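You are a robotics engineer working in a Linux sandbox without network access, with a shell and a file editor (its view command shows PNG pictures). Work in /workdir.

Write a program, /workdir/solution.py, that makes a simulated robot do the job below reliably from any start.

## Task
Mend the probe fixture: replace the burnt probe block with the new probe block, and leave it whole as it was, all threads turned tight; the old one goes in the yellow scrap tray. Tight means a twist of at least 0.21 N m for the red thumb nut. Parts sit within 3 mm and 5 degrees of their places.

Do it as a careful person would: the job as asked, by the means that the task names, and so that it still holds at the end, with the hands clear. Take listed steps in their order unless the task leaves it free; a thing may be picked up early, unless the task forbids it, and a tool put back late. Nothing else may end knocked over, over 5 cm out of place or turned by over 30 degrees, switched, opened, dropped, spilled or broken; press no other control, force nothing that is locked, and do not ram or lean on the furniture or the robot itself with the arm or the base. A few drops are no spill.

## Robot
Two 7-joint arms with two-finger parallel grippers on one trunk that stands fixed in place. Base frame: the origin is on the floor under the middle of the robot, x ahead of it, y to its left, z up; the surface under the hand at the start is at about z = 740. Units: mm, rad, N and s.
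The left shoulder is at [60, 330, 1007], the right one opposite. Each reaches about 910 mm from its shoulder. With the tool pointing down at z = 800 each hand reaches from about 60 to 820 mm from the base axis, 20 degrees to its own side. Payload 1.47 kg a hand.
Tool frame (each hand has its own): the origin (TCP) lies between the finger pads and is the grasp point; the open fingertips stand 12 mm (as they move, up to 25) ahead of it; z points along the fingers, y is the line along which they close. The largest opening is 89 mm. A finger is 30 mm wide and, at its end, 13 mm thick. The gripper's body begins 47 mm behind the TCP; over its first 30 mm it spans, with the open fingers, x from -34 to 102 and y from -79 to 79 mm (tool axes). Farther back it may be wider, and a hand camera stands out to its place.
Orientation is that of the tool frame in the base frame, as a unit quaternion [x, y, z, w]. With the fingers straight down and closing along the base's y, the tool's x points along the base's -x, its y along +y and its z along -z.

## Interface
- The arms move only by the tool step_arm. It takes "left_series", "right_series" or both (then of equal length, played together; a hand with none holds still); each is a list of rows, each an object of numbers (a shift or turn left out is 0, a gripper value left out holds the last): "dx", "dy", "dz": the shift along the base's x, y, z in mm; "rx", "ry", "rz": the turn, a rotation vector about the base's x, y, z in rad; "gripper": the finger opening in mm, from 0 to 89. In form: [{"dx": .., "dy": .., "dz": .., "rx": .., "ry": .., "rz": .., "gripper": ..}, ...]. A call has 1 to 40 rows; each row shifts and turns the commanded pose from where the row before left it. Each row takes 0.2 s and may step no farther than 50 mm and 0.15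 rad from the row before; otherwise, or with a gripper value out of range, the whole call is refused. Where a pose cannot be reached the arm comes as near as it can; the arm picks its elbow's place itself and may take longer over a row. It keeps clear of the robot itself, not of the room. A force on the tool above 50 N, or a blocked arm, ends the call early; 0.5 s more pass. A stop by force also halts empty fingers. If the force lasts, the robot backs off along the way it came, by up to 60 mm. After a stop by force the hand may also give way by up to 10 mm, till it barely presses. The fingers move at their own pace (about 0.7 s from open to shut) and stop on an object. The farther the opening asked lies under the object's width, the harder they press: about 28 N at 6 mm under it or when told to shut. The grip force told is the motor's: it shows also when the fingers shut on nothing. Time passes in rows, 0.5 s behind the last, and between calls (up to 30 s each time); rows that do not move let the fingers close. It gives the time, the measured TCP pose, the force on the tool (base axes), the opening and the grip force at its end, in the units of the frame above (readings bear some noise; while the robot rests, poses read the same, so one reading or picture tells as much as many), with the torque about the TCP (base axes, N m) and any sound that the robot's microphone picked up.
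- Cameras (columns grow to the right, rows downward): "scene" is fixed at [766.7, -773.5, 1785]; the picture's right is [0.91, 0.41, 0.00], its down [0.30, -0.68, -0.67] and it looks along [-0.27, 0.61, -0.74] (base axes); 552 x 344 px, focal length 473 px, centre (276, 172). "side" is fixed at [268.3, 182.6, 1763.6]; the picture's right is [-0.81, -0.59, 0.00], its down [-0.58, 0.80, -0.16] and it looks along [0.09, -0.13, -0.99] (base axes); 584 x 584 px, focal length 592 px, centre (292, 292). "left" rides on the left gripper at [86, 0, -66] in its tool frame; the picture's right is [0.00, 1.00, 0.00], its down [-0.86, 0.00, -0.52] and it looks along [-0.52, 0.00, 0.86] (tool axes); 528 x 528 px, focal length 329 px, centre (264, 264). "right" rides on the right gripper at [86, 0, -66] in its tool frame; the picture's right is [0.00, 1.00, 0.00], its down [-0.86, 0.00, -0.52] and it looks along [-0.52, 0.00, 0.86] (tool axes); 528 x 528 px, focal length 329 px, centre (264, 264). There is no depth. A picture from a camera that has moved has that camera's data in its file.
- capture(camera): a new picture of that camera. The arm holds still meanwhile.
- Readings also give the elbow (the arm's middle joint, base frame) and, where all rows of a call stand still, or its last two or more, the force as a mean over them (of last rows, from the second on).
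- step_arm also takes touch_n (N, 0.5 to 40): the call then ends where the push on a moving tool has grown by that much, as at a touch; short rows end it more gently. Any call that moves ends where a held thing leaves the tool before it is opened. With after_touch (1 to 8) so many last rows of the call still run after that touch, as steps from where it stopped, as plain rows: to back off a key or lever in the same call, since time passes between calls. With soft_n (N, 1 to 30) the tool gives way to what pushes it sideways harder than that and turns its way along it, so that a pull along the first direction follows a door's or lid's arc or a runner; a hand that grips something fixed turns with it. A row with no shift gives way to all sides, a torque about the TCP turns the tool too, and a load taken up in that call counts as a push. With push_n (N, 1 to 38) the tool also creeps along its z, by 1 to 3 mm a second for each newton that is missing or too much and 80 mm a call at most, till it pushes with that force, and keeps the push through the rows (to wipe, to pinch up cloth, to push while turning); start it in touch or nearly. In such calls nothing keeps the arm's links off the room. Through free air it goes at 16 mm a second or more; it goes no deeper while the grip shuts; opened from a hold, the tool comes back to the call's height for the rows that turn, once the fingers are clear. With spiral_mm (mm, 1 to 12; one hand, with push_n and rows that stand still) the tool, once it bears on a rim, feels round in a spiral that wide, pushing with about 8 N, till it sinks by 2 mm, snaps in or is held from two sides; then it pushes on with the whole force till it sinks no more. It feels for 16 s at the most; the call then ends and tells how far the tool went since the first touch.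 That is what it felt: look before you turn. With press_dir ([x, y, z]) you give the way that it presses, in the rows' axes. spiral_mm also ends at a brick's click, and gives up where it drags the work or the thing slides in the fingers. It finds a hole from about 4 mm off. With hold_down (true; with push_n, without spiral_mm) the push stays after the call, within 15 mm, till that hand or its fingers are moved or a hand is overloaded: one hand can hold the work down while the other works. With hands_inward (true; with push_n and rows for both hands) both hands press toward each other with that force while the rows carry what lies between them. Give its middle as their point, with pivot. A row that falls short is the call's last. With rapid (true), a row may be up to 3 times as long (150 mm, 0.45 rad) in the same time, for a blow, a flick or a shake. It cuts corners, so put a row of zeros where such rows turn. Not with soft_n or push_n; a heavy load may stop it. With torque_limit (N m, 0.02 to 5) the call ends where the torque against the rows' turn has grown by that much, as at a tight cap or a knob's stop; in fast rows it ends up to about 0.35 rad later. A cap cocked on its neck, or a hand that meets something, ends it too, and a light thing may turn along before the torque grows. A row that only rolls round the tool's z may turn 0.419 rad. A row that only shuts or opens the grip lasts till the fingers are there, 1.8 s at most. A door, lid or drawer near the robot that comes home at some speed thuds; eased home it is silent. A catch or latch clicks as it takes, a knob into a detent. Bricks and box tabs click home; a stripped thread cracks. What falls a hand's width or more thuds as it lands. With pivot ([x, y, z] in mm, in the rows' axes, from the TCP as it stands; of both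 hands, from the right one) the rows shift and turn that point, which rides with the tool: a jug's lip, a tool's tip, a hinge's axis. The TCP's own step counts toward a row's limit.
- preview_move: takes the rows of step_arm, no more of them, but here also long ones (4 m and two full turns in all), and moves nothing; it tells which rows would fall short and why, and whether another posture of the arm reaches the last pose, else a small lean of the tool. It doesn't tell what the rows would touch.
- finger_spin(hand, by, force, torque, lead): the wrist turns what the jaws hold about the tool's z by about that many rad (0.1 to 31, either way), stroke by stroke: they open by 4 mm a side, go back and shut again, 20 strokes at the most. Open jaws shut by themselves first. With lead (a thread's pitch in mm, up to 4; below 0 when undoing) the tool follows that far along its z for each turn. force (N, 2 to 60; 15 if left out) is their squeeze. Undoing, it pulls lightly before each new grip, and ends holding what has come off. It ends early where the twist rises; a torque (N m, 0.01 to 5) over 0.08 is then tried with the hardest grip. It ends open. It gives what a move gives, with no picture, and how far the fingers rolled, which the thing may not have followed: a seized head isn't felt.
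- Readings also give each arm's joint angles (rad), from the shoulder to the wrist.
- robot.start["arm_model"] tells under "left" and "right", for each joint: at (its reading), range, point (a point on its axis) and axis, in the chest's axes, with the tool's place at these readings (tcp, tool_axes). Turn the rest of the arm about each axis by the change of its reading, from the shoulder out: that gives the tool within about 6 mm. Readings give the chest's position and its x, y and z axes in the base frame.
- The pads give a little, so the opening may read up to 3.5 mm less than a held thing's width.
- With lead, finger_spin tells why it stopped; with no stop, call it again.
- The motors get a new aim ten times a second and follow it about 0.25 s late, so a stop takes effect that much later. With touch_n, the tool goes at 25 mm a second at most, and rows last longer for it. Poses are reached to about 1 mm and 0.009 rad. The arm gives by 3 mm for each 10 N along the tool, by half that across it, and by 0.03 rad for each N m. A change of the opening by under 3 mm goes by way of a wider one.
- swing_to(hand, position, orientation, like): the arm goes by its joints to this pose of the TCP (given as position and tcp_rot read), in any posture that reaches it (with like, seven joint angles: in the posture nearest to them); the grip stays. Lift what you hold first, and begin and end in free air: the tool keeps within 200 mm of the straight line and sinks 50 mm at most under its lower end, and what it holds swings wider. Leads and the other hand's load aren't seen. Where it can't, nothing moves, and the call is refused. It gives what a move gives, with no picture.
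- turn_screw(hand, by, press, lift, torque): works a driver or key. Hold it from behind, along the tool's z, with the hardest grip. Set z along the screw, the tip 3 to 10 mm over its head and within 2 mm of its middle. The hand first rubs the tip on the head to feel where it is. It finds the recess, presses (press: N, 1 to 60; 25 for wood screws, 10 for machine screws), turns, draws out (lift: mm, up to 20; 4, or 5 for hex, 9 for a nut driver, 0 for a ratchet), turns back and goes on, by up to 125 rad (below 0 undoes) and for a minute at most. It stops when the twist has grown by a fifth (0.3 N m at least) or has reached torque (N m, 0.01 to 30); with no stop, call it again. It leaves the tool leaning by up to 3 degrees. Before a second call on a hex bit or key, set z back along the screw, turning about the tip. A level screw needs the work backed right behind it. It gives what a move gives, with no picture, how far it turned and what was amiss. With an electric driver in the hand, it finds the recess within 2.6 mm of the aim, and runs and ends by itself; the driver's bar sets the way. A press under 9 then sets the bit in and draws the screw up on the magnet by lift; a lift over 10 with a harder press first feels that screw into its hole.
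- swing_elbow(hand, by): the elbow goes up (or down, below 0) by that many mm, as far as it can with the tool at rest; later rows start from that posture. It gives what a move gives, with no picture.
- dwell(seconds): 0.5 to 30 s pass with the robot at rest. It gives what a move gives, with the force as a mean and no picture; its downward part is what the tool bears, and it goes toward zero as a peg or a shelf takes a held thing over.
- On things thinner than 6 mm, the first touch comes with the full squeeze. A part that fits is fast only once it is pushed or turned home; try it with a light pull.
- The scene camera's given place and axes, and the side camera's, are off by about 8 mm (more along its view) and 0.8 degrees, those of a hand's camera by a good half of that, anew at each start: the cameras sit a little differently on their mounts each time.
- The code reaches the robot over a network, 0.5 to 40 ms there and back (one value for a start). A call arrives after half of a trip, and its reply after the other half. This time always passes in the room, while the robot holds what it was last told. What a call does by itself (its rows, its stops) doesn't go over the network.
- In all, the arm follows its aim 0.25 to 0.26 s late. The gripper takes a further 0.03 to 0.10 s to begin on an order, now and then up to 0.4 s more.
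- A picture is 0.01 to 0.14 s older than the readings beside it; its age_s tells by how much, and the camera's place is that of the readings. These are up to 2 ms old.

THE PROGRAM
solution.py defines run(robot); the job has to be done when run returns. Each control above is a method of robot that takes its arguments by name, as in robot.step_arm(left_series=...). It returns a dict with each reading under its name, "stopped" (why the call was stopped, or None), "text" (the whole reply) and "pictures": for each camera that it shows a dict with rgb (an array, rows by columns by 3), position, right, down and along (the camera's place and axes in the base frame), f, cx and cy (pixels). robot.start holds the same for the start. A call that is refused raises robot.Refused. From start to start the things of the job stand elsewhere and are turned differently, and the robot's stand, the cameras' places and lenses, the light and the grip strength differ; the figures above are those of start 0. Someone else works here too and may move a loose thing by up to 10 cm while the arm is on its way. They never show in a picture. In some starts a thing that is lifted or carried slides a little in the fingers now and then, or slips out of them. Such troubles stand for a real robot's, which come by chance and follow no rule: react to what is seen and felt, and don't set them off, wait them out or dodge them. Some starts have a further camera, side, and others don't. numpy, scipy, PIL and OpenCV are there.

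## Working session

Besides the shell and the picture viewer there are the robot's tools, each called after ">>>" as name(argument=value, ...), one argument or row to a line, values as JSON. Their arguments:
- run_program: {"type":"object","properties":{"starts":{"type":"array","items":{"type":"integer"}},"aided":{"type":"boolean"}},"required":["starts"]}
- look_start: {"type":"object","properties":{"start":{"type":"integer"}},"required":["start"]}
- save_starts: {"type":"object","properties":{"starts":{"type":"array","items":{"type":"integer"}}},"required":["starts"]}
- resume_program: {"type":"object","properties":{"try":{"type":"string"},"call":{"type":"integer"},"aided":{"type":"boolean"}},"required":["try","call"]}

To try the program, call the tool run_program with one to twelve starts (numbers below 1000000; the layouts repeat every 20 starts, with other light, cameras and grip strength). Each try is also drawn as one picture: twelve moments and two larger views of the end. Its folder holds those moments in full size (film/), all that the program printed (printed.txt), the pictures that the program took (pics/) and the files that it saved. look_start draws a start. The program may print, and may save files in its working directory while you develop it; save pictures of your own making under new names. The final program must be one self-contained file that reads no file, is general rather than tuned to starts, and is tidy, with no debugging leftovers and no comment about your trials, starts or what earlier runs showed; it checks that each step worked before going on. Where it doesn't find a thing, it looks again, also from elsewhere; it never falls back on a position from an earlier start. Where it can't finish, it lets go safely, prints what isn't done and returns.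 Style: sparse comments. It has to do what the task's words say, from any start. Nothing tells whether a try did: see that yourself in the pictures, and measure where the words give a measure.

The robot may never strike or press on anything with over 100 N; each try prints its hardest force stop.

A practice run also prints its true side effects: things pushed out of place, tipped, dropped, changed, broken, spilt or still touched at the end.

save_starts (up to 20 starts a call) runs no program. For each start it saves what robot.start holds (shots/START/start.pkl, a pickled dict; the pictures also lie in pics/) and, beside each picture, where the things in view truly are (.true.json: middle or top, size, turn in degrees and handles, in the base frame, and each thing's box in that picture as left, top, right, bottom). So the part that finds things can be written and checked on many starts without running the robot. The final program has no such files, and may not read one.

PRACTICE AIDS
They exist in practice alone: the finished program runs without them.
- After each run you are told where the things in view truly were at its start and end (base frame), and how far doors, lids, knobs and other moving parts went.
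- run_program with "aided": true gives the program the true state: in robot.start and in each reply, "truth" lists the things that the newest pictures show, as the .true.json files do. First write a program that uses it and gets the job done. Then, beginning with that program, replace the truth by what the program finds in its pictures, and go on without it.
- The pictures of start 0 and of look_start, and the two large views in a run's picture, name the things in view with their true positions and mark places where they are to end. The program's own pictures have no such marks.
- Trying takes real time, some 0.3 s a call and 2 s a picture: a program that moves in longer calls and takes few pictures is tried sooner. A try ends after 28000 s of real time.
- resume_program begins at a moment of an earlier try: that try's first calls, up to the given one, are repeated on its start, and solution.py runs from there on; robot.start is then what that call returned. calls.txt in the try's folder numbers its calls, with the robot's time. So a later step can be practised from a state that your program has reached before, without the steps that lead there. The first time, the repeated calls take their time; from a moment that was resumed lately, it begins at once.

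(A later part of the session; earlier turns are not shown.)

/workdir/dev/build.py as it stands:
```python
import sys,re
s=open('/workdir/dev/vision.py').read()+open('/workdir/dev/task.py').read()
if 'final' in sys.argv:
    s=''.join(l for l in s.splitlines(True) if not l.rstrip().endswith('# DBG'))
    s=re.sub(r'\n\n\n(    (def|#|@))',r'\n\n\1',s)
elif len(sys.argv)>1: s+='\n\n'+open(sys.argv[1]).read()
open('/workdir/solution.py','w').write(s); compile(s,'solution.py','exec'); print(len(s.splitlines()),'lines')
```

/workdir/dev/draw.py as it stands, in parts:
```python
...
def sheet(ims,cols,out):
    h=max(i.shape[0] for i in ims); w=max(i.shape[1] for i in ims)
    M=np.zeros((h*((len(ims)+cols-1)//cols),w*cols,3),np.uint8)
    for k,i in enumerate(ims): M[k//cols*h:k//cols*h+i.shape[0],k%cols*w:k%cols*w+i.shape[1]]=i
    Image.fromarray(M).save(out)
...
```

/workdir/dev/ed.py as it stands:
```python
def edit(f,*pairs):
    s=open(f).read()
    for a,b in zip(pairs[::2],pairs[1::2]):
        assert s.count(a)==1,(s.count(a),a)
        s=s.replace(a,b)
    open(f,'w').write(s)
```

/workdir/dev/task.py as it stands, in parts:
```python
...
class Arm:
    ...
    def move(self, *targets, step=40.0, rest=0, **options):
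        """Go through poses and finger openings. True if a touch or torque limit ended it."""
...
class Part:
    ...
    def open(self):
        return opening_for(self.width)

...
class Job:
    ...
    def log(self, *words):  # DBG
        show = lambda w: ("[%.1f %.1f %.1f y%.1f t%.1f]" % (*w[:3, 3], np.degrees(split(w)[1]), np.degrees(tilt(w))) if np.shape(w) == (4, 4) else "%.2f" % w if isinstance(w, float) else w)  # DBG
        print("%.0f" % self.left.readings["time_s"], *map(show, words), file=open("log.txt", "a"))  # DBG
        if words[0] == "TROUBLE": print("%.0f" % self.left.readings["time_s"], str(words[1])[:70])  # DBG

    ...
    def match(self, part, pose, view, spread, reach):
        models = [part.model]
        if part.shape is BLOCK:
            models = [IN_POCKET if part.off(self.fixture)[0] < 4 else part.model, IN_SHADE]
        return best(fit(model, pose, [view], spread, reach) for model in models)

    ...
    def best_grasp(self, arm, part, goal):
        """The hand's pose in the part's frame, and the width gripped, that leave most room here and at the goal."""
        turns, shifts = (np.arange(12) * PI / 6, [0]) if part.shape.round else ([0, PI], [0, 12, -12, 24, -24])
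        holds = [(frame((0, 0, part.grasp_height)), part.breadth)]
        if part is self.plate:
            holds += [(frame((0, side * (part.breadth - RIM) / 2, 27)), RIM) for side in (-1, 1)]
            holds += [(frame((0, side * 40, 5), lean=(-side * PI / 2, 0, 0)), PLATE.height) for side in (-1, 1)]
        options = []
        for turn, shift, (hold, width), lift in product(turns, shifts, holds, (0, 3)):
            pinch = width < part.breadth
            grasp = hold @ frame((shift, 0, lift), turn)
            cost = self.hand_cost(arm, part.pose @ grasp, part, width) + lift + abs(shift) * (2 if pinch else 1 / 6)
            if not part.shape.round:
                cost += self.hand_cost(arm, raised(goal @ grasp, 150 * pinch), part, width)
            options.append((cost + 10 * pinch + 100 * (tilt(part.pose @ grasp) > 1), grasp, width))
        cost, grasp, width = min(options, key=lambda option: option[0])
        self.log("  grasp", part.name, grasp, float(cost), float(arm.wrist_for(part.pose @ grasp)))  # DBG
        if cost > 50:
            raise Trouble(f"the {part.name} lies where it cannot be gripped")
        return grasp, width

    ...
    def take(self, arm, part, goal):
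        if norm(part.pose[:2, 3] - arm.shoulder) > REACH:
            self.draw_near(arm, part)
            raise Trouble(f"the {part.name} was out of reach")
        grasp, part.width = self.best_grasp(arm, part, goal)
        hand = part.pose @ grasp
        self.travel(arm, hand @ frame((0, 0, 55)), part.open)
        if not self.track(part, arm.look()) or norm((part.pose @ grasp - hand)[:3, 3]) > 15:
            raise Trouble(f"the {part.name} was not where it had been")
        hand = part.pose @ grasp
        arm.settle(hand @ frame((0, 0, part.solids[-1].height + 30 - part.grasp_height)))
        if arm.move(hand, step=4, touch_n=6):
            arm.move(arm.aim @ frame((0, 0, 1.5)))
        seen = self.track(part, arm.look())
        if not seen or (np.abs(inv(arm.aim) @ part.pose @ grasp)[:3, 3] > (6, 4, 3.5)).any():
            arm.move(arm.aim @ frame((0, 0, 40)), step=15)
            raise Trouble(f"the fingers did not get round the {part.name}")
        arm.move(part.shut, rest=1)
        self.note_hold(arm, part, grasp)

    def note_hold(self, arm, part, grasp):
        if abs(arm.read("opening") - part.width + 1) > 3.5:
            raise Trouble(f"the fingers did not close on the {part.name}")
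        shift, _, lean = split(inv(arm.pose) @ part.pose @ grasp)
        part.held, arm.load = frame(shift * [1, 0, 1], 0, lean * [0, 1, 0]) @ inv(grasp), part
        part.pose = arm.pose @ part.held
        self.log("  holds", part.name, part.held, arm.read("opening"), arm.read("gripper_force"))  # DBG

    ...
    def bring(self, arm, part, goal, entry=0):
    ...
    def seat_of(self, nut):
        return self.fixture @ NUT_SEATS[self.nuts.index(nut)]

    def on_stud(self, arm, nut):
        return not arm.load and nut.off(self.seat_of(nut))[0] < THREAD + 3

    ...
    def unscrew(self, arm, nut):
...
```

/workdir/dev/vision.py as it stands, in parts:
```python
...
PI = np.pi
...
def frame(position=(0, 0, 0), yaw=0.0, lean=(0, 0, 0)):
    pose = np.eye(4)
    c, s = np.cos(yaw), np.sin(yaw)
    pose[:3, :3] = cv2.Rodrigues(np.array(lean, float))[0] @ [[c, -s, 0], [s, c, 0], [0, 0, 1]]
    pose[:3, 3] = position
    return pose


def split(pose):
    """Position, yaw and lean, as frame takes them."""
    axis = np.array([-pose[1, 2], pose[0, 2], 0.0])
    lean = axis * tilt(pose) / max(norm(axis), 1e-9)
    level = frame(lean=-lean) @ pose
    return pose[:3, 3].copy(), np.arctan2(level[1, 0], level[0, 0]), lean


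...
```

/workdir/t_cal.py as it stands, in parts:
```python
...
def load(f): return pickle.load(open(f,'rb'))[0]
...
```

```bash
cd /workdir && grep -v "candidate\|pull" runs/034_start166/log.txt | sed -n '/take off the first/,$p' | cut -c1-150 | head -110
```

```text
50 == take off the first nut elbows 1304.50 1285.40
134   holds thumb nut [0.1 0.0 -30.0 y0.0 t0.0] 27.20 21.80
135   in hand [1.0 0.3 -29.0 y-0.0 t0.1] 0.81 27.20 22.00
141   in hand [0.6 0.2 -29.1 y-0.0 t0.0] 0.89 27.20 22.40
145   gap -0.82 [-1.1 -0.8] [-0.3, 0.4, 0.6]
149   track thumb nut [499.1 91.4 790.0 y89.9 t0.2] 1.00
149 == take off the second nut elbows 1285.70 1284.90
229   holds thumb nut [0.1 0.0 -30.0 y0.0 t0.0] 27.70 27.10
230   in hand [-0.8 0.2 -31.4 y0.0 t0.0] 0.87 27.70 27.40
235   in hand [-1.2 0.0 -31.7 y0.0 t0.1] 0.96 27.70 27.20
239   gap -0.37 [1.2 0.1] [0.8, 0.8, 0.0]
243   track thumb nut [501.0 -51.8 789.7 y89.9 t0.3] 1.00
243 == take off the guard plate elbows 1244.50 1284.90
243 spot [467.1 280.0 740.3 y-179.9 t0.0] 323.02
243   grasp guard plate [0.0 0.0 24.0 y0.0 t0.0] 0.80 -0.89
250   track guard plate [447.4 20.3 812.3 y90.1 t0.2] 0.99
255   track guard plate [447.8 20.1 812.6 y90.1 t0.1] 0.98
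257   holds guard plate [0.2 0.0 -23.0 y0.0 t0.2] 56.20 27.40
257 spot [467.1 280.0 740.3 y-179.9 t0.0] 339.27
262 TROUBLE stopped in row 10 (left hand): the held thing left the tool; the commanded pose is now the measured one
278 found guard plate [485.5 190.8 740.9 y-179.2 t0.0]
278 spot [467.1 280.0 740.3 y-179.9 t0.0] 323.02
278   grasp guard plate [0.0 -21.5 27.0 y0.0 t0.0] 10.67 0.29
289   track guard plate [485.8 190.6 739.7 y-179.0 t0.2] 1.00
294   track guard plate [485.3 190.5 739.7 y-179.0 t0.3] 0.90
296   holds guard plate [0.6 21.5 -26.0 y0.0 t0.2] 12.90 19.40
296 spot [467.1 280.0 740.3 y-179.9 t0.0] 346.24
302   in hand [0.4 21.8 -25.6 y0.0 t0.1] 0.98 12.90 19.80
306   gap -0.04 [ 0.7 -0.4] [0.6, -0.7, 1.5]
310   track guard plate [467.8 279.7 739.6 y-179.7 t0.4] 1.00
310 == put the burnt block in the scrap tray elbows 1296.90 1286.40
328 right camera [447.5 19.7 790.3 y90.0 t0.0] 0.97 [-0.3 -3.6 -1.7 -0.8  0.5  0.2]
328 found scrap tray [447.8 -259.7 740.3 y90.0 t0.3]
328   grasp burnt block [0.0 0.0 35.5 y180.0 t0.0] 0.45 -0.84
338   track burnt block [447.1 20.3 790.7 y89.8 t0.3] 0.93
343   track burnt block [447.6 20.5 791.1 y90.7 t0.6] 0.85
346   holds burnt block [-0.3 0.0 -34.5 y-180.0 t0.4] 44.10 27.90
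356   in hand [-0.2 0.2 -34.8 y-179.9 t0.4] 0.93 44.10 27.20
356   track scrap tray [447.6 -258.6 742.5 y90.2 t0.5] 0.94
360   gap 1.26 [-0.4  1. ] [0.6, 0.2, -1.0]
364   track burnt block [447.6 -260.9 743.3 y90.6 t0.9] 0.96
367 == fit the new block elbows 1302.30 1275.90
367   grasp new block [0.0 0.0 35.5 y180.0 t0.0] 2.72 -0.12
373   track new block [596.6 -6.3 740.1 y-38.8 t0.2] 0.99
380   track new block [596.6 -6.4 740.5 y-38.8 t0.1] 0.96
382   holds new block [-0.0 0.0 -35.4 y-180.0 t0.0] 43.60 27.60
400   in hand [-0.1 -0.2 -36.2 y179.9 t0.2] 0.68 43.60 28.00
400   slid? [0.8 0.3 -37.8 y179.8 t0.7] 0.83
405   gap 7.07 [-0.1  0.4] [-0.4, 0.9, -1.7]
408   gap 0.38 [0.  1.1] [0.3, -2.0, 6.5]
408   gap 0.38 [0.  1.1] [0.3, -2.0, 6.5]
413   track new block [447.8 20.9 790.5 y90.2 t0.7] 0.97
413 == refit the guard plate elbows 1285.40 1275.90
413   grasp guard plate [0.0 0.0 24.0 y0.0 t0.0] 0.35 0.13
423   track guard plate [467.6 279.7 739.8 y-179.6 t0.3] 1.00
428   track guard plate [467.7 279.6 740.0 y-179.6 t0.2] 0.98
429   holds guard plate [0.4 0.0 -25.8 y0.0 t0.2] 56.10 22.70
435 TROUBLE stopped in row 12 (left hand): the held thing left the tool; the commanded pose is now the measured one
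451 found guard plate [461.5 211.2 741.0 y151.5 t0.1]
451   grasp guard plate [12.0 0.0 24.0 y0.0 t0.0] 2.38 -0.22
463   track guard plate [461.7 211.1 739.9 y151.4 t0.1] 1.00
469   track guard plate [460.7 211.6 739.8 y151.4 t0.1] 1.00
471   holds guard plate [-11.6 0.0 -23.2 y0.0 t0.2] 55.70 27.40
478 TROUBLE stopped in row 2 (left hand): the held thing left the tool; the commanded pose is now the measured one
494 found guard plate [420.9 41.2 809.5 y88.7 t45.5]
494   grasp guard plate [0.0 -21.5 27.0 y0.0 t0.0] 11.22 -0.91
506   track guard plate [421.3 41.1 810.0 y88.7 t45.4] 0.95
510   track guard plate [420.8 41.3 809.9 y88.7 t45.3] 0.98
512   holds guard plate [-0.4 21.5 -28.3 y0.0 t0.3] 12.80 22.50
512 spot [467.1 280.0 740.3 y-179.9 t0.0] 346.26
522   in hand [-1.3 21.4 -27.5 y0.1 t0.4] 0.96 12.80 22.30
526   gap 0.43 [1.  0.2] [-1.0, -0.6, 0.2]
530   track guard plate [468.2 279.8 739.4 y-179.8 t0.4] 0.99
530 TROUBLE the guard plate needed a better grip
547 found guard plate [468.2 280.0 741.1 y-179.8 t0.0]
547   grasp guard plate [0.0 0.0 24.0 y0.0 t0.0] 0.50 0.13
558   track guard plate [468.1 280.0 739.9 y-179.8 t0.2] 1.00
564   track guard plate [467.7 280.1 740.0 y-179.8 t0.2] 0.97
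566   holds guard plate [2.7 0.0 -23.9 y0.0 t0.3] 55.90 27.90
574   in hand [3.1 -0.7 -24.1 y0.1 t0.1] 1.00 55.90 27.20
582   gap -0.09 [ 0.4 -0.1] [-0.5, 1.3, -0.3]
582   gap -0.09 [ 0.4 -0.1] [-0.5, 1.3, -0.3]
582   gap -0.09 [ 0.4 -0.1] [-0.5, 1.3, -0.3]
586   track guard plate [448.2 19.4 812.1 y89.7 t0.3] 0.98
586 == screw the first nut tight elbows 1283.00 1275.70
586   grasp thumb nut [0.0 0.0 30.0 y90.0 t0.0] 0.55 0.50
592   track thumb nut [499.1 91.4 790.3 y89.9 t0.0] 0.00
592 TROUBLE the thumb nut was not where it had been
608 found thumb nut [490.0 71.6 791.1 y0.4 t0.0]
608   grasp thumb nut [0.0 0.0 33.0 y120.0 t0.0] 123.56 -0.50
608 TROUBLE the thumb nut lies where it cannot be gripped
624 found thumb nut [489.9 71.7 791.7 y-6.7 t0.0]
624   grasp thumb nut [0.0 0.0 33.0 y150.0 t0.0] 120.38 -0.10
624 TROUBLE the thumb nut lies where it cannot be gripped
639 found thumb nut [490.0 71.7 791.7 y2.5 t0.0]
639   grasp thumb nut [0.0 0.0 33.0 y120.0 t0.0] 120.75 -0.46
639 TROUBLE the thumb nut lies where it cannot be gripped
654 found thumb nut [490.1 71.6 791.6 y3.3 t0.0]
654   grasp thumb nut [0.0 0.0 33.0 y120.0 t0.0] 120.87 -0.45
654 TROUBLE the thumb nut lies where it cannot be gripped
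670 found thumb nut [490.0 71.6 791.6 y-6.4 t0.0]
670   grasp thumb nut [0.0 0.0 33.0 y150.0 t0.0] 121.04 -0.09
670 TROUBLE the thumb nut lies where it cannot be gripped
686 found thumb nut [490.0 71.6 791.5 y-6.4 t0.0]
686   grasp thumb nut [0.0 0.0 33.0 y150.0 t0.0] 121.35 -0.09
686 TROUBLE the thumb nut lies where it cannot be gripped
701 found thumb nut [490.0 71.6 791.4 y-7.3 t0.0]
701   grasp thumb nut [0.0 0.0 33.0 y150.0 t0.0] 122.01 -0.11
701 TROUBLE the thumb nut lies where it cannot be gripped
```

View /workdir/runs/034_start166/film.png

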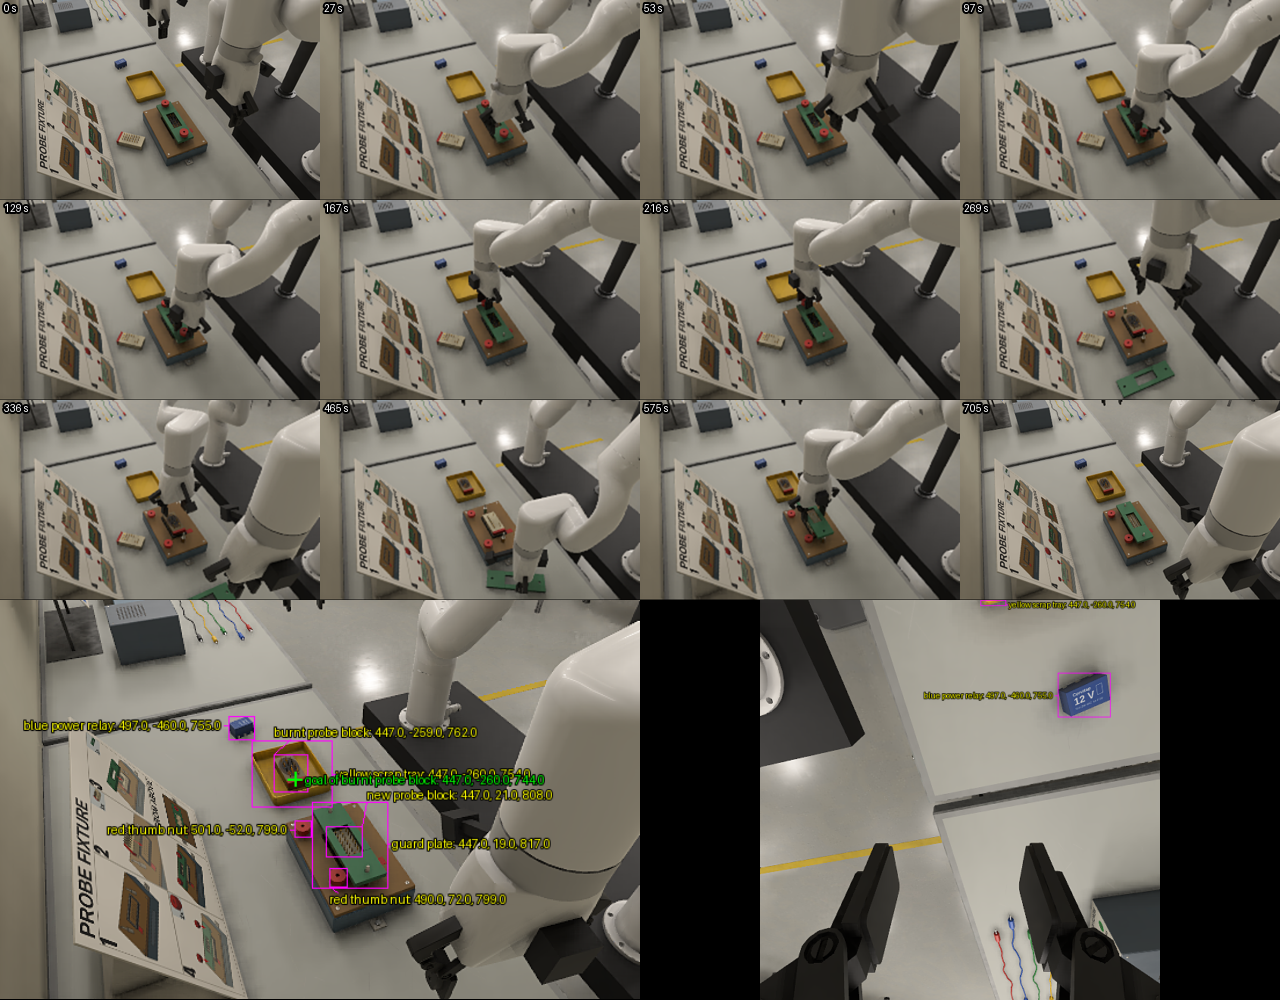

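```bash
cd /workdir && python3 - <<'E'
import sys,json,glob; sys.path.insert(0,'dev')
from draw import *
import re
d='runs/034_start166/'
t={int(l.split()[0]):float(l.split()[1]) for l in open(d+'calls.txt') if re.match(r'\s*\d+ [\d.]+ s',l)}
fs=sorted(glob.glob(d+'pics/*left.png'))
sel=[f for f in fs if 480<t.get(int(f.split('/')[-1][:3]),0)<598]
print([(f[-12:-9],t[int(f.split('/')[-1][:3])]) for f in sel])
pick=[sel[0],sel[2]]+[f for f in sel if t[int(f.split('/')[-1][:3])]>570][:4]
print(pick)
sheet([np.array(Image.open(f).convert('RGB')) for f in pick],3,'my/a.png')
E
```

```text
[('306', 485.8), ('317', 506.3), ('320', 507.9), ('323', 510.3), ('328', 520.5), ('336', 528.9), ('347', 542.7), ('351', 546.9), ('354', 557.3), ('359', 560.9), ('364', 565.8), ('372', 576.8), ('380', 588.0), ('387', 594.9)]
['runs/034_start166/pics/306_left.png', 'runs/034_start166/pics/320_left.png', 'runs/034_start166/pics/372_left.png', 'runs/034_start166/pics/380_left.png', 'runs/034_start166/pics/387_left.png']
```

View /workdir/my/a.png

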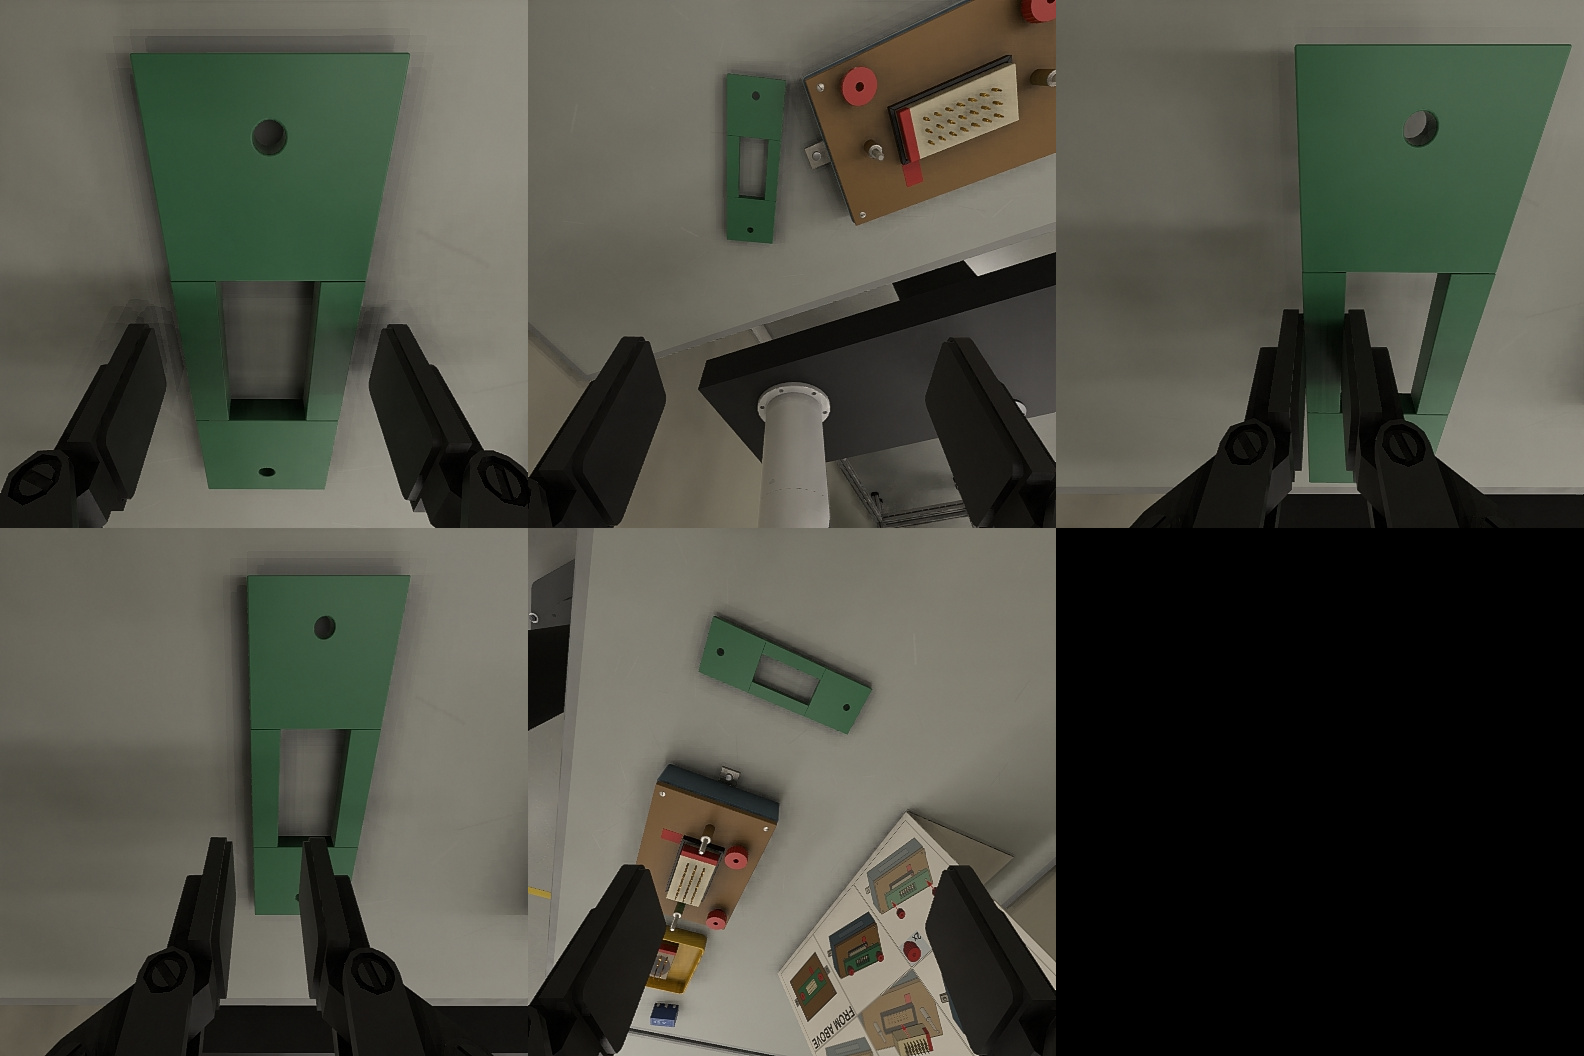

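```bash
cd /workdir && python3 - <<'E'
import sys,json,glob; sys.path.insert(0,'dev')
from draw import *
d='runs/034_start166/pics/'
sheet([np.array(Image.open(d+n+'_left.png').convert('RGB')) for n in ('328','336','347','351','354','359')],3,'my/a.png')
import pickle
C=pickle.load(open('/workdir/runs/034_start166/calls.pkl','rb'))
for c in C:
    r=c[3]
    if 469<r.get('time_s',0)<482: print(c[1],c[2] if c[1]!='swing_to' else '',r['time_s'],r['left_position'],r['left_opening'],r['left_ft_force'],(r['stopped'] or '')[:60])
E
```

```text
step_arm {'left_series': 2} 471.0 [451.3, 218.4, 763.0] 55.7 [0.3, -0.5, -0.4] 
step_arm {'left_series': 10, 'touch_n': 15} 473.6 [452.4, 219.0, 812.4] 55.7 [-0.1, 0.1, -1.3] 
step_arm {'left_series': 12} 476.7 [448.1, 87.2, 866.0] 55.7 [-0.2, -0.4, -1.7] 
step_arm {'left_series': 2} 478.3 [447.2, 30.8, 867.1] 47.6 [-0.9, -0.6, -0.2] stopped in row 2 (left hand): the held thing left the tool; 
dwell {'seconds': 0.5} 479.3 [446.9, 30.7, 867.0] 47.6 [0.1, 0.3, 0.8] 
step_arm {'left_series': 1} 480.4 [446.9, 30.6, 867.0] 71.9 [-0.2, 0.1, 0.7] 
step_arm {'left_series': 3} 481.6 [446.7, 29.1, 896.6] 71.9 [0.0, -0.6, 0.2] 
```

View /workdir/my/a.png

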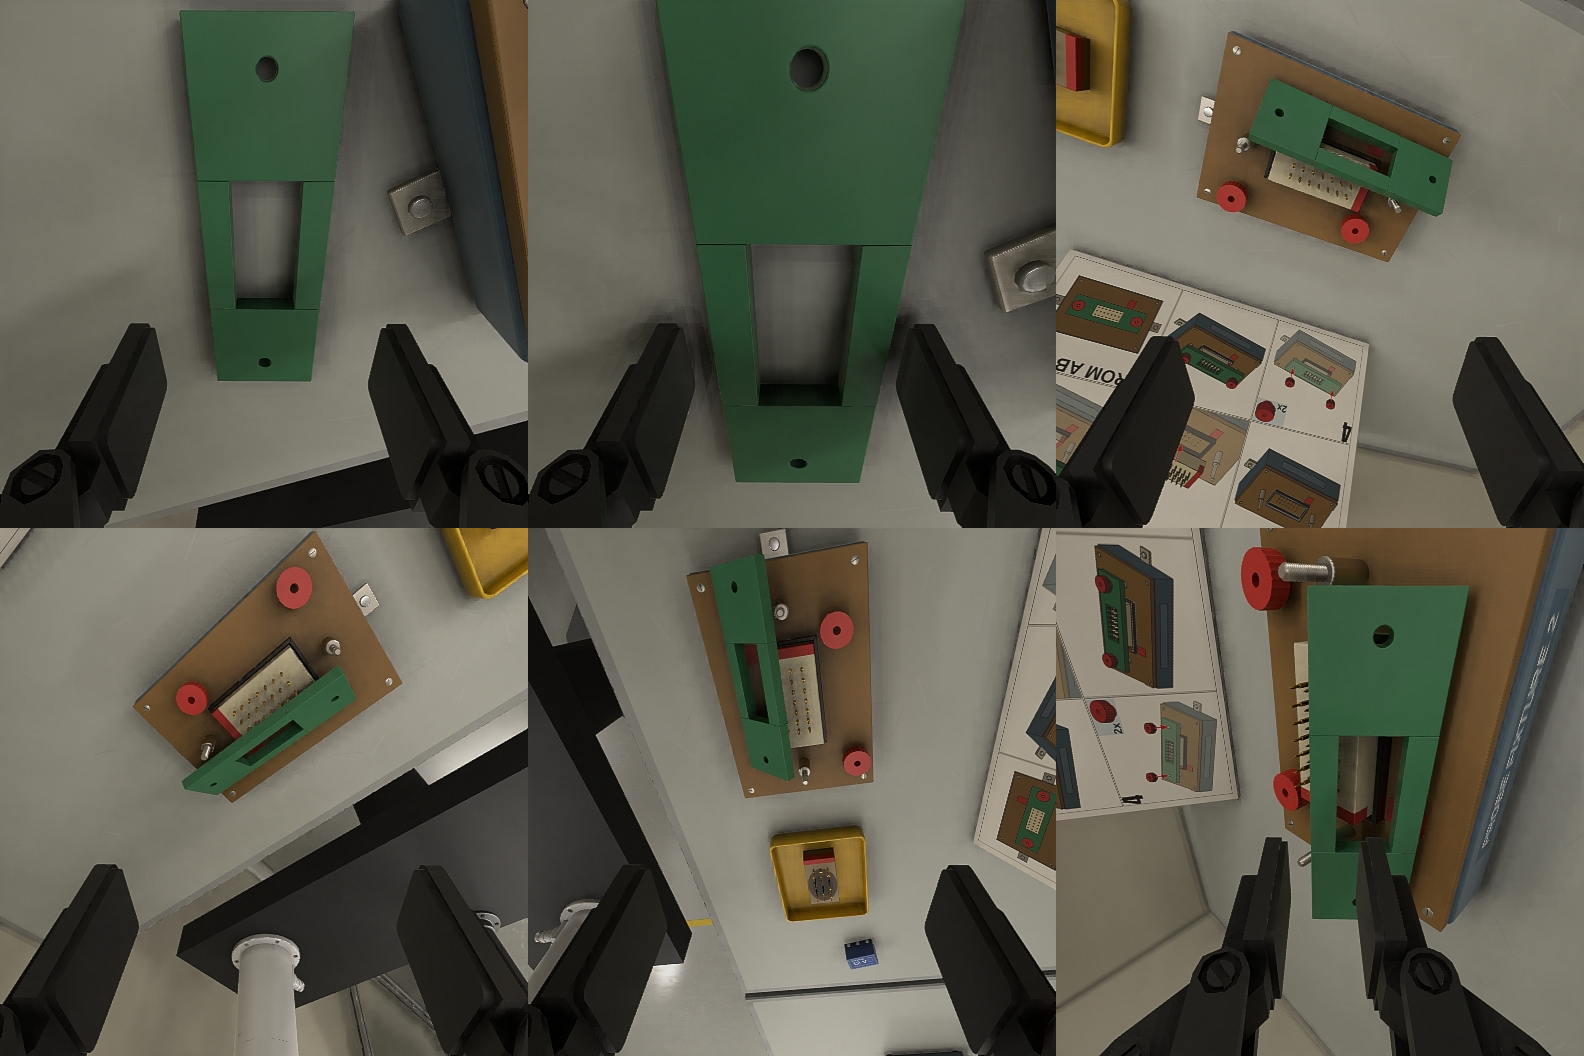

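```bash
cd /workdir && python3 - <<'E'
import sys; sys.path.insert(0,'dev')
from ed import edit
edit('dev/task.py',
'''        turns, shifts = (np.arange(12) * PI / 6, [0]) if part.shape.round else ([0, PI], [0, 12, -12, 24, -24])
''','''        turns, shifts = (np.arange(12) * PI / 6, [0, 5, 9]) if part.shape.round else ([0, PI], [0, 12, -12, 24, -24])
''',
'''        self.note_hold(arm, part, grasp)

''','''        self.note_hold(arm, part, grasp)
        if part.shape.round and abs(part.held[0, 3]) > 3:
            # Gripped off centre because something is close: draw it out from under that before lifting.
            arm.move(arm.aim @ frame((-part.held[0, 3], 0, 0)), step=3)

''')
E
cat > dev/tail_nut.py <<'E'
import random as _rnd
_rng = _rnd.SystemRandom()
def _off(self, arm, nut):
    if self.on_stud(arm, nut):
        self.unscrew(arm, nut)
    self.bring(arm, nut, self.seat_of(nut) @ frame((0, -52, -32)))
Job.take_nut_off = _off
_steps = Job.steps
def _nudge(self):
    arm = self.left
    for nut, s in zip(self.nuts, (1, -1)):
        x, y = s * _rng.uniform(66, 76), -_rng.uniform(35, 44)
        self.log("NUDGE", x, y); print("nut at %.0f %.0f" % (x, y))
        self.bring(arm, nut, self.fixture @ frame((x, y, 0)))
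def _st(self):
    s = _steps(self)
    return s[:5] + [("nudge", lambda: _nudge(self))] + s[7:]
Job.steps = _st
E
cat dev/tail.py dev/tail_nut.py > my/tail_tmp.py && python3 dev/build.py my/tail_tmp.py
```

```text
1143 lines
```

>>> run_program(
  starts=[166,141,145,150],
  aided=true,
)

```text
start 166: the program ran to its end; ended at 940 s after 583 calls; force stops 0; side effects: none; picture: runs/035_start166/film.png
truly, at the start (base frame, mm): new probe block middle [596.0, -6.0, 758.0], turned 141.0 degrees; guard plate middle [447.0, 20.0, 817.0], turned -90.0 degrees; red thumb nut middle [447.0, 92.0, 832.0], turned -90.0 degrees; red thumb nut middle [447.0, -52.0, 832.0], turned -90.0 degrees; burnt probe block middle [447.0, 20.0, 808.0], turned -90.0 degrees; scrap tray top [447.0, -260.0, 744.0], turned -90.0 degrees; yellow scrap tray middle [447.0, -260.0, 754.0], turned -90.0 degrees; blue power relay middle [497.0, -460.0, 755.0], turned -78.0 degrees
truly, at the end (base frame, mm): new probe block middle [596.0, -6.0, 758.0], turned 141.0 degrees; guard plate middle [447.0, 19.0, 817.0], turned -90.0 degrees; red thumb nut middle [550.0, 93.0, 749.0], turned 171.0 degrees; red thumb nut middle [486.0, -53.0, 799.0], turned -68.0 degrees; burnt probe block middle [447.0, 20.0, 808.0], turned -90.0 degrees; scrap tray top [447.0, -260.0, 744.0], turned -90.0 degrees; blue power relay middle [497.0, -460.0, 755.0], turned -78.0 degrees; yellow scrap tray middle [447.0, -260.0, 754.0], turned -90.0 degrees
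nut at 75 -37
nut at -74 -38
371 the fingers did not get round the thumb nut
639 a nut would not turn tight
687 the thumb nut was not where it had been
759 the fingers did not get round the thumb nut
791 the thumb nut lies where it cannot be gripped
823 the fingers did not get round the thumb nut
862 the thumb nut was not where it had been
935 the fingers did not get round the thumb nut
Could not screw the first nut tight: the fingers did not get round the thumb nut.
Not done: screw the first nut tight; screw the second nut tight.

start 141: the program ran to its end; ended at 541 s after 368 calls; force stops 0; side effects: none; picture: runs/035_start141/film.png
truly, at the start (base frame, mm): new probe block middle [643.0, 246.0, 758.0], turned -133.0 degrees; guard plate middle [547.0, 20.0, 817.0], turned -90.0 degrees; red thumb nut middle [547.0, 92.0, 832.0], turned -90.0 degrees; red thumb nut middle [547.0, -52.0, 832.0], turned -90.0 degrees; burnt probe block middle [547.0, 20.0, 808.0], turned -90.0 degrees; scrap tray top [547.0, -260.0, 744.0], turned -90.0 degrees; yellow scrap tray middle [547.0, -260.0, 754.0], turned -90.0 degrees
truly, at the end (base frame, mm): new probe block middle [643.0, 246.0, 758.0], turned -133.0 degrees; guard plate middle [547.0, 19.0, 817.0], turned -90.0 degrees; red thumb nut middle [587.0, 93.0, 799.0], turned -45.0 degrees; red thumb nut middle [590.0, -46.0, 799.0], turned -70.0 degrees; burnt probe block middle [547.0, 20.0, 808.0], turned -90.0 degrees; scrap tray top [547.0, -260.0, 744.0], turned -90.0 degrees; blue power relay middle [597.0, -460.0, 755.0], turned -78.0 degrees; yellow scrap tray middle [547.0, -260.0, 754.0], turned -90.0 degrees
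nut at 71 -40
nut at -67 -43
358 the guard plate slipped
425 the fingers did not get round the thumb nut
440 the thumb nut lies where it cannot be gripped
456 the thumb nut lies where it cannot be gripped
472 the thumb nut lies where it cannot be gripped
489 the thumb nut lies where it cannot be gripped
504 the thumb nut lies where it cannot be gripped
520 the thumb nut lies where it cannot be gripped
536 the thumb nut lies where it cannot be gripped
Could not screw the first nut tight: the thumb nut lies where it cannot be gripped.
Not done: screw the first nut tight; screw the second nut tight.

start 145: the program ran to its end; ended at 474 s after 314 calls; force stops 0; side effects: none; picture: runs/035_start145/film.png
truly, at the start (base frame, mm): new probe block middle [491.0, 237.0, 758.0], turned -159.0 degrees; guard plate middle [397.0, -80.0, 817.0], turned -90.0 degrees; red thumb nut middle [397.0, -8.0, 832.0], turned -90.0 degrees; red thumb nut middle [397.0, -152.0, 832.0], turned -90.0 degrees; burnt probe block middle [397.0, -80.0, 808.0], turned -90.0 degrees; scrap tray top [397.0, -360.0, 744.0], turned -90.0 degrees; yellow scrap tray middle [397.0, -360.0, 754.0], turned -90.0 degrees; leaflet middle [697.0, -20.0, 873.0], turned -99.0 degrees; blue power relay middle [447.0, -560.0, 755.0], turned -78.0 degrees
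truly, at the end (base frame, mm): new probe block middle [491.0, 237.0, 758.0], turned -159.0 degrees; guard plate middle [398.0, -80.0, 817.0], turned -90.0 degrees; red thumb nut middle [437.0, -10.0, 799.0], turned -60.0 degrees; red thumb nut middle [435.0, -151.0, 799.0], turned -48.0 degrees; burnt probe block middle [397.0, -80.0, 808.0], turned -90.0 degrees; scrap tray top [397.0, -360.0, 744.0], turned -90.0 degrees; blue power relay middle [447.0, -560.0, 755.0], turned -78.0 degrees; yellow scrap tray middle [397.0, -360.0, 754.0], turned -90.0 degrees; leaflet middle [697.0, -20.0, 873.0], turned -99.0 degrees
nut at 70 -40
nut at -70 -38
352 the thumb nut lies where it cannot be gripped
368 the thumb nut lies where it cannot be gripped
384 the thumb nut lies where it cannot be gripped
401 the thumb nut lies where it cannot be gripped
417 the thumb nut lies where it cannot be gripped
433 the thumb nut lies where it cannot be gripped
449 the thumb nut lies where it cannot be gripped
466 the thumb nut lies where it cannot be gripped
Could not screw the first nut tight: the thumb nut lies where it cannot be gripped.
Not done: screw the first nut tight; screw the second nut tight.

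start 150: the program ran to its end; ended at 493 s after 337 calls; force stops 0; side effects: none; picture: runs/035_start150/film.png
truly, at the start (base frame, mm): new probe block middle [421.0, 242.0, 758.0], turned -152.0 degrees; guard plate middle [397.0, 20.0, 817.0], turned -90.0 degrees; red thumb nut middle [397.0, 92.0, 832.0], turned -90.0 degrees; red thumb nut middle [397.0, -52.0, 832.0], turned -90.0 degrees; burnt probe block middle [397.0, 20.0, 808.0], turned -90.0 degrees; scrap tray top [397.0, -260.0, 744.0], turned -90.0 degrees; leaflet middle [755.0, 151.0, 873.0], turned -82.0 degrees; yellow scrap tray middle [397.0, -260.0, 754.0], turned -90.0 degrees
truly, at the end (base frame, mm): new probe block middle [421.0, 242.0, 758.0], turned -152.0 degrees; guard plate middle [397.0, 20.0, 817.0], turned -90.0 degrees; red thumb nut middle [440.0, 94.0, 799.0], turned -129.0 degrees; red thumb nut middle [433.0, -56.0, 799.0], turned -71.0 degrees; burnt probe block middle [397.0, 20.0, 808.0], turned -90.0 degrees; scrap tray top [397.0, -260.0, 744.0], turned -90.0 degrees; blue power relay middle [447.0, -460.0, 755.0], turned -78.0 degrees; yellow scrap tray middle [397.0, -260.0, 754.0], turned -90.0 degrees; leaflet middle [755.0, 151.0, 873.0], turned -82.0 degrees
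nut at 71 -41
nut at -75 -37
376 the fingers did not get round the thumb nut
392 the thumb nut lies where it cannot be gripped
408 the thumb nut lies where it cannot be gripped
424 the thumb nut lies where it cannot be gripped
440 the thumb nut lies where it cannot be gripped
456 the thumb nut lies where it cannot be gripped
472 the thumb nut lies where it cannot be gripped
488 the thumb nut lies where it cannot be gripped
Could not screw the first nut tight: the thumb nut lies where it cannot be gripped.
Not done: screw the first nut tight; screw the second nut tight.
```

```bash
cd /workdir && for s in 166 150 141; do echo == $s; grep -v "candidate\|pull" runs/035_start$s/log.txt | sed -n '/screw the first/,$p' | cut -c1-130 | head -$([ $s = 166 ] && echo 50 || echo 9); done
```

```text
== 166
356 == screw the first nut tight elbows 1286.30 1281.90
356   grasp thumb nut [9.0 0.0 30.0 y120.0 t0.0] 1.70 1.01
363   track thumb nut [485.9 96.3 790.1 y88.8 t0.0] 0.90
369   track thumb nut [485.9 94.2 790.2 y87.8 t0.0] 0.50
371 TROUBLE the fingers did not get round the thumb nut
386 found thumb nut [486.3 91.5 789.3 y0.0 t14.2]
386   grasp thumb nut [9.0 0.0 33.0 y180.0 t0.0] 22.29 0.49
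395   track thumb nut [484.2 90.7 789.5 y-2.9 t14.2] 0.75
401   track thumb nut [484.1 91.1 789.2 y-3.6 t14.2] 0.51
402   holds thumb nut [8.4 0.0 -34.0 y-180.0 t0.1] 27.80 27.30
409   in hand [8.4 0.1 -34.0 y-180.0 t0.0] 0.35 27.80 27.60
409   slid? [11.9 0.4 -34.4 y180.0 t11.3] 0.43
409   slid? [14.1 0.4 -35.4 y180.0 t15.8] 0.50
409   slid? [11.9 0.4 -35.8 y180.0 t7.3] 0.40
415   gap -1.71 [ 0.  -0.5] [0.6, -0.3, -0.7]
415   gap -1.71 [ 0.  -0.5] [0.6, -0.3, -0.7]
415   gap -1.71 [ 0.  -0.5] [0.6, -0.3, -0.7]
419   track thumb nut [448.5 91.5 826.1 y89.8 t0.6] 0.79
544   spin 0.38 0 12.30 |fingers rolled: 2.007|strokes: 2
554   spin 0.33 0 12.30 |fingers rolled: 2.007|strokes: 2
564   spin 0.30 0 12.40 |fingers rolled: 2.007|strokes: 2
575   spin 0.28 0 12.60 |fingers rolled: 2.007|strokes: 2
586   spin 0.27 0 12.40 |fingers rolled: 2.007|strokes: 2
598   spin 0.26 0 12.60 |fingers rolled: 2.007|strokes: 2
608   spin 0.25 0 12.20 |fingers rolled: 2.007|strokes: 2
619   spin 0.25 0 12.30 |fingers rolled: 2.007|strokes: 2
628   spin 0.24 0 12.50 |fingers rolled: 2.007|strokes: 2
639   spin 0.24 0 12.50 |fingers rolled: 2.007|strokes: 2
639 TROUBLE a nut would not turn tight
680 found thumb nut [488.6 -32.4 808.5 y171.8 t0.0]
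680   grasp thumb nut [0.0 0.0 33.0 y-30.0 t0.0] 36.67 0.04
687   track thumb nut [488.6 -32.4 808.5 y171.8 t0.0] 0.00
687 TROUBLE the thumb nut was not where it had been
744 found thumb nut [549.3 91.0 735.8 y173.8 t0.0]
744   grasp thumb nut [0.0 0.0 30.0 y0.0 t0.0] 4.37 0.35
752   track thumb nut [551.9 93.0 735.5 y164.9 t0.0] 1.01
758   track thumb nut [551.9 93.0 735.5 y164.9 t0.0] 0.00
759 TROUBLE the fingers did not get round the thumb nut
791 found thumb nut [498.3 -101.3 749.5 y179.5 t17.3]
791   grasp thumb nut [0.0 0.0 33.0 y-60.0 t0.0] 188.12 -0.28
791 TROUBLE the thumb nut lies where it cannot be gripped
807 found thumb nut [550.3 92.0 734.6 y170.0 t0.0]
807   grasp thumb nut [0.0 0.0 33.0 y0.0 t0.0] 7.36 0.28
816   track thumb nut [551.1 93.0 734.3 y168.2 t0.2] 1.00
822   track thumb nut [551.1 93.0 734.3 y168.2 t0.2] 0.00
823 TROUBLE the fingers did not get round the thumb nut
854 found thumb nut [486.0 -32.1 808.9 y171.3 t0.0]
854   grasp thumb nut [0.0 0.0 33.0 y0.0 t0.0] 35.27 0.55
862   track thumb nut [486.0 -32.1 808.9 y171.3 t0.0] 0.00
862 TROUBLE the thumb nut was not where it had been
== 150
362 == screw the first nut tight elbows 1294.80 1283.60
362   grasp thumb nut [9.0 0.0 30.0 y120.0 t0.0] 5.71 1.07
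369   track thumb nut [439.9 92.7 790.1 y91.1 t0.1] 1.00
375   track thumb nut [439.7 93.3 790.0 y92.9 t0.1] 0.98
376 TROUBLE the fingers did not get round the thumb nut
392 found thumb nut [439.5 93.2 791.9 y179.1 t0.0]
392   grasp thumb nut [0.0 0.0 33.0 y-30.0 t0.0] 118.96 0.02
392 TROUBLE the thumb nut lies where it cannot be gripped
408 found thumb nut [439.5 93.2 792.1 y179.0 t0.0]
== 141
409 == screw the first nut tight elbows 1248.40 1283.90
409   grasp thumb nut [9.0 0.0 30.0 y120.0 t0.0] 5.69 0.93
416   track thumb nut [586.3 92.3 790.1 y89.6 t0.0] 1.00
423   track thumb nut [586.1 92.7 789.9 y91.0 t0.1] 0.70
425 TROUBLE the fingers did not get round the thumb nut
440 found thumb nut [585.9 92.5 792.1 y171.4 t0.0]
440   grasp thumb nut [0.0 0.0 33.0 y0.0 t0.0] 118.11 0.27
440 TROUBLE the thumb nut lies where it cannot be gripped
456 found thumb nut [586.0 92.5 791.8 y-173.6 t0.0]
```

```bash
cd /workdir && ls && ls dev my && wc -l dev/*.py && cat dev/build.py
```

```text
dev
lib_explore.py
my
pics
runs
shots
solution.py
start0
t2.py
t3.py
t4.py
t5.py
t_cal.py
tools_lay.py
tools_m.py
tools_mont.py
tools_sum.py
dev:
build.py
build_drop.sh
draw.py
ed.py
rec.py
t_col.py
t_dims.py
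t_hand.py
t_lens.py
t_local.py
t_old.py
t_start.py
t_tray.py
t_wall.py
tail.py
tail_109.py
tail_drop.py
tail_edge.py
tail_hook.py
tail_nut.py
tail_torque.py
task.py
vision.py

my:
a.png
b.png
band.py
cal0r.npy
dev_swing.py
edge.py
elb.py
elb2.py
hand_old.png
kin.py
lean109.png
left_a.png
right_a.png
s35.png
s39.png
scene_a.png
scene_b.png
solution_018.py
stats.py
tail_tmp.py
task_018.py
task_024.py
task_029.py
tray.png
trayfit.py
v106.png
v106.py
v117.png
v117.py
v44.png
v44.py
vision_018.py
vision_024.py
vision_029.py
walls.png
win.png
win.py
    7 dev/build.py
   25 dev/draw.py
    6 dev/ed.py
   24 dev/rec.py
   14 dev/t_col.py
   53 dev/t_dims.py
    9 dev/t_hand.py
   35 dev/t_lens.py
   22 dev/t_local.py
   14 dev/t_old.py
   27 dev/t_start.py
    9 dev/t_tray.py
   13 dev/t_wall.py
   28 dev/tail.py
   23 dev/tail_109.py
   51 dev/tail_drop.py
   28 dev/tail_edge.py
   18 dev/tail_hook.py
   18 dev/tail_nut.py
   54 dev/tail_torque.py
  790 dev/task.py
  305 dev/vision.py
 1573 total
import sys,re
s=open('/workdir/dev/vision.py').read()+open('/workdir/dev/task.py').read()
if 'final' in sys.argv:
    s=''.join(l for l in s.splitlines(True) if not l.rstrip().endswith('# DBG'))
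    s=re.sub(r'\n\n\n(    (def|#|@))',r'\n\n\1',s)
elif len(sys.argv)>1: s+='\n\n'+open(sys.argv[1]).read()
open('/workdir/solution.py','w').write(s); compile(s,'solution.py','exec'); print(len(s.splitlines()),'lines')
```

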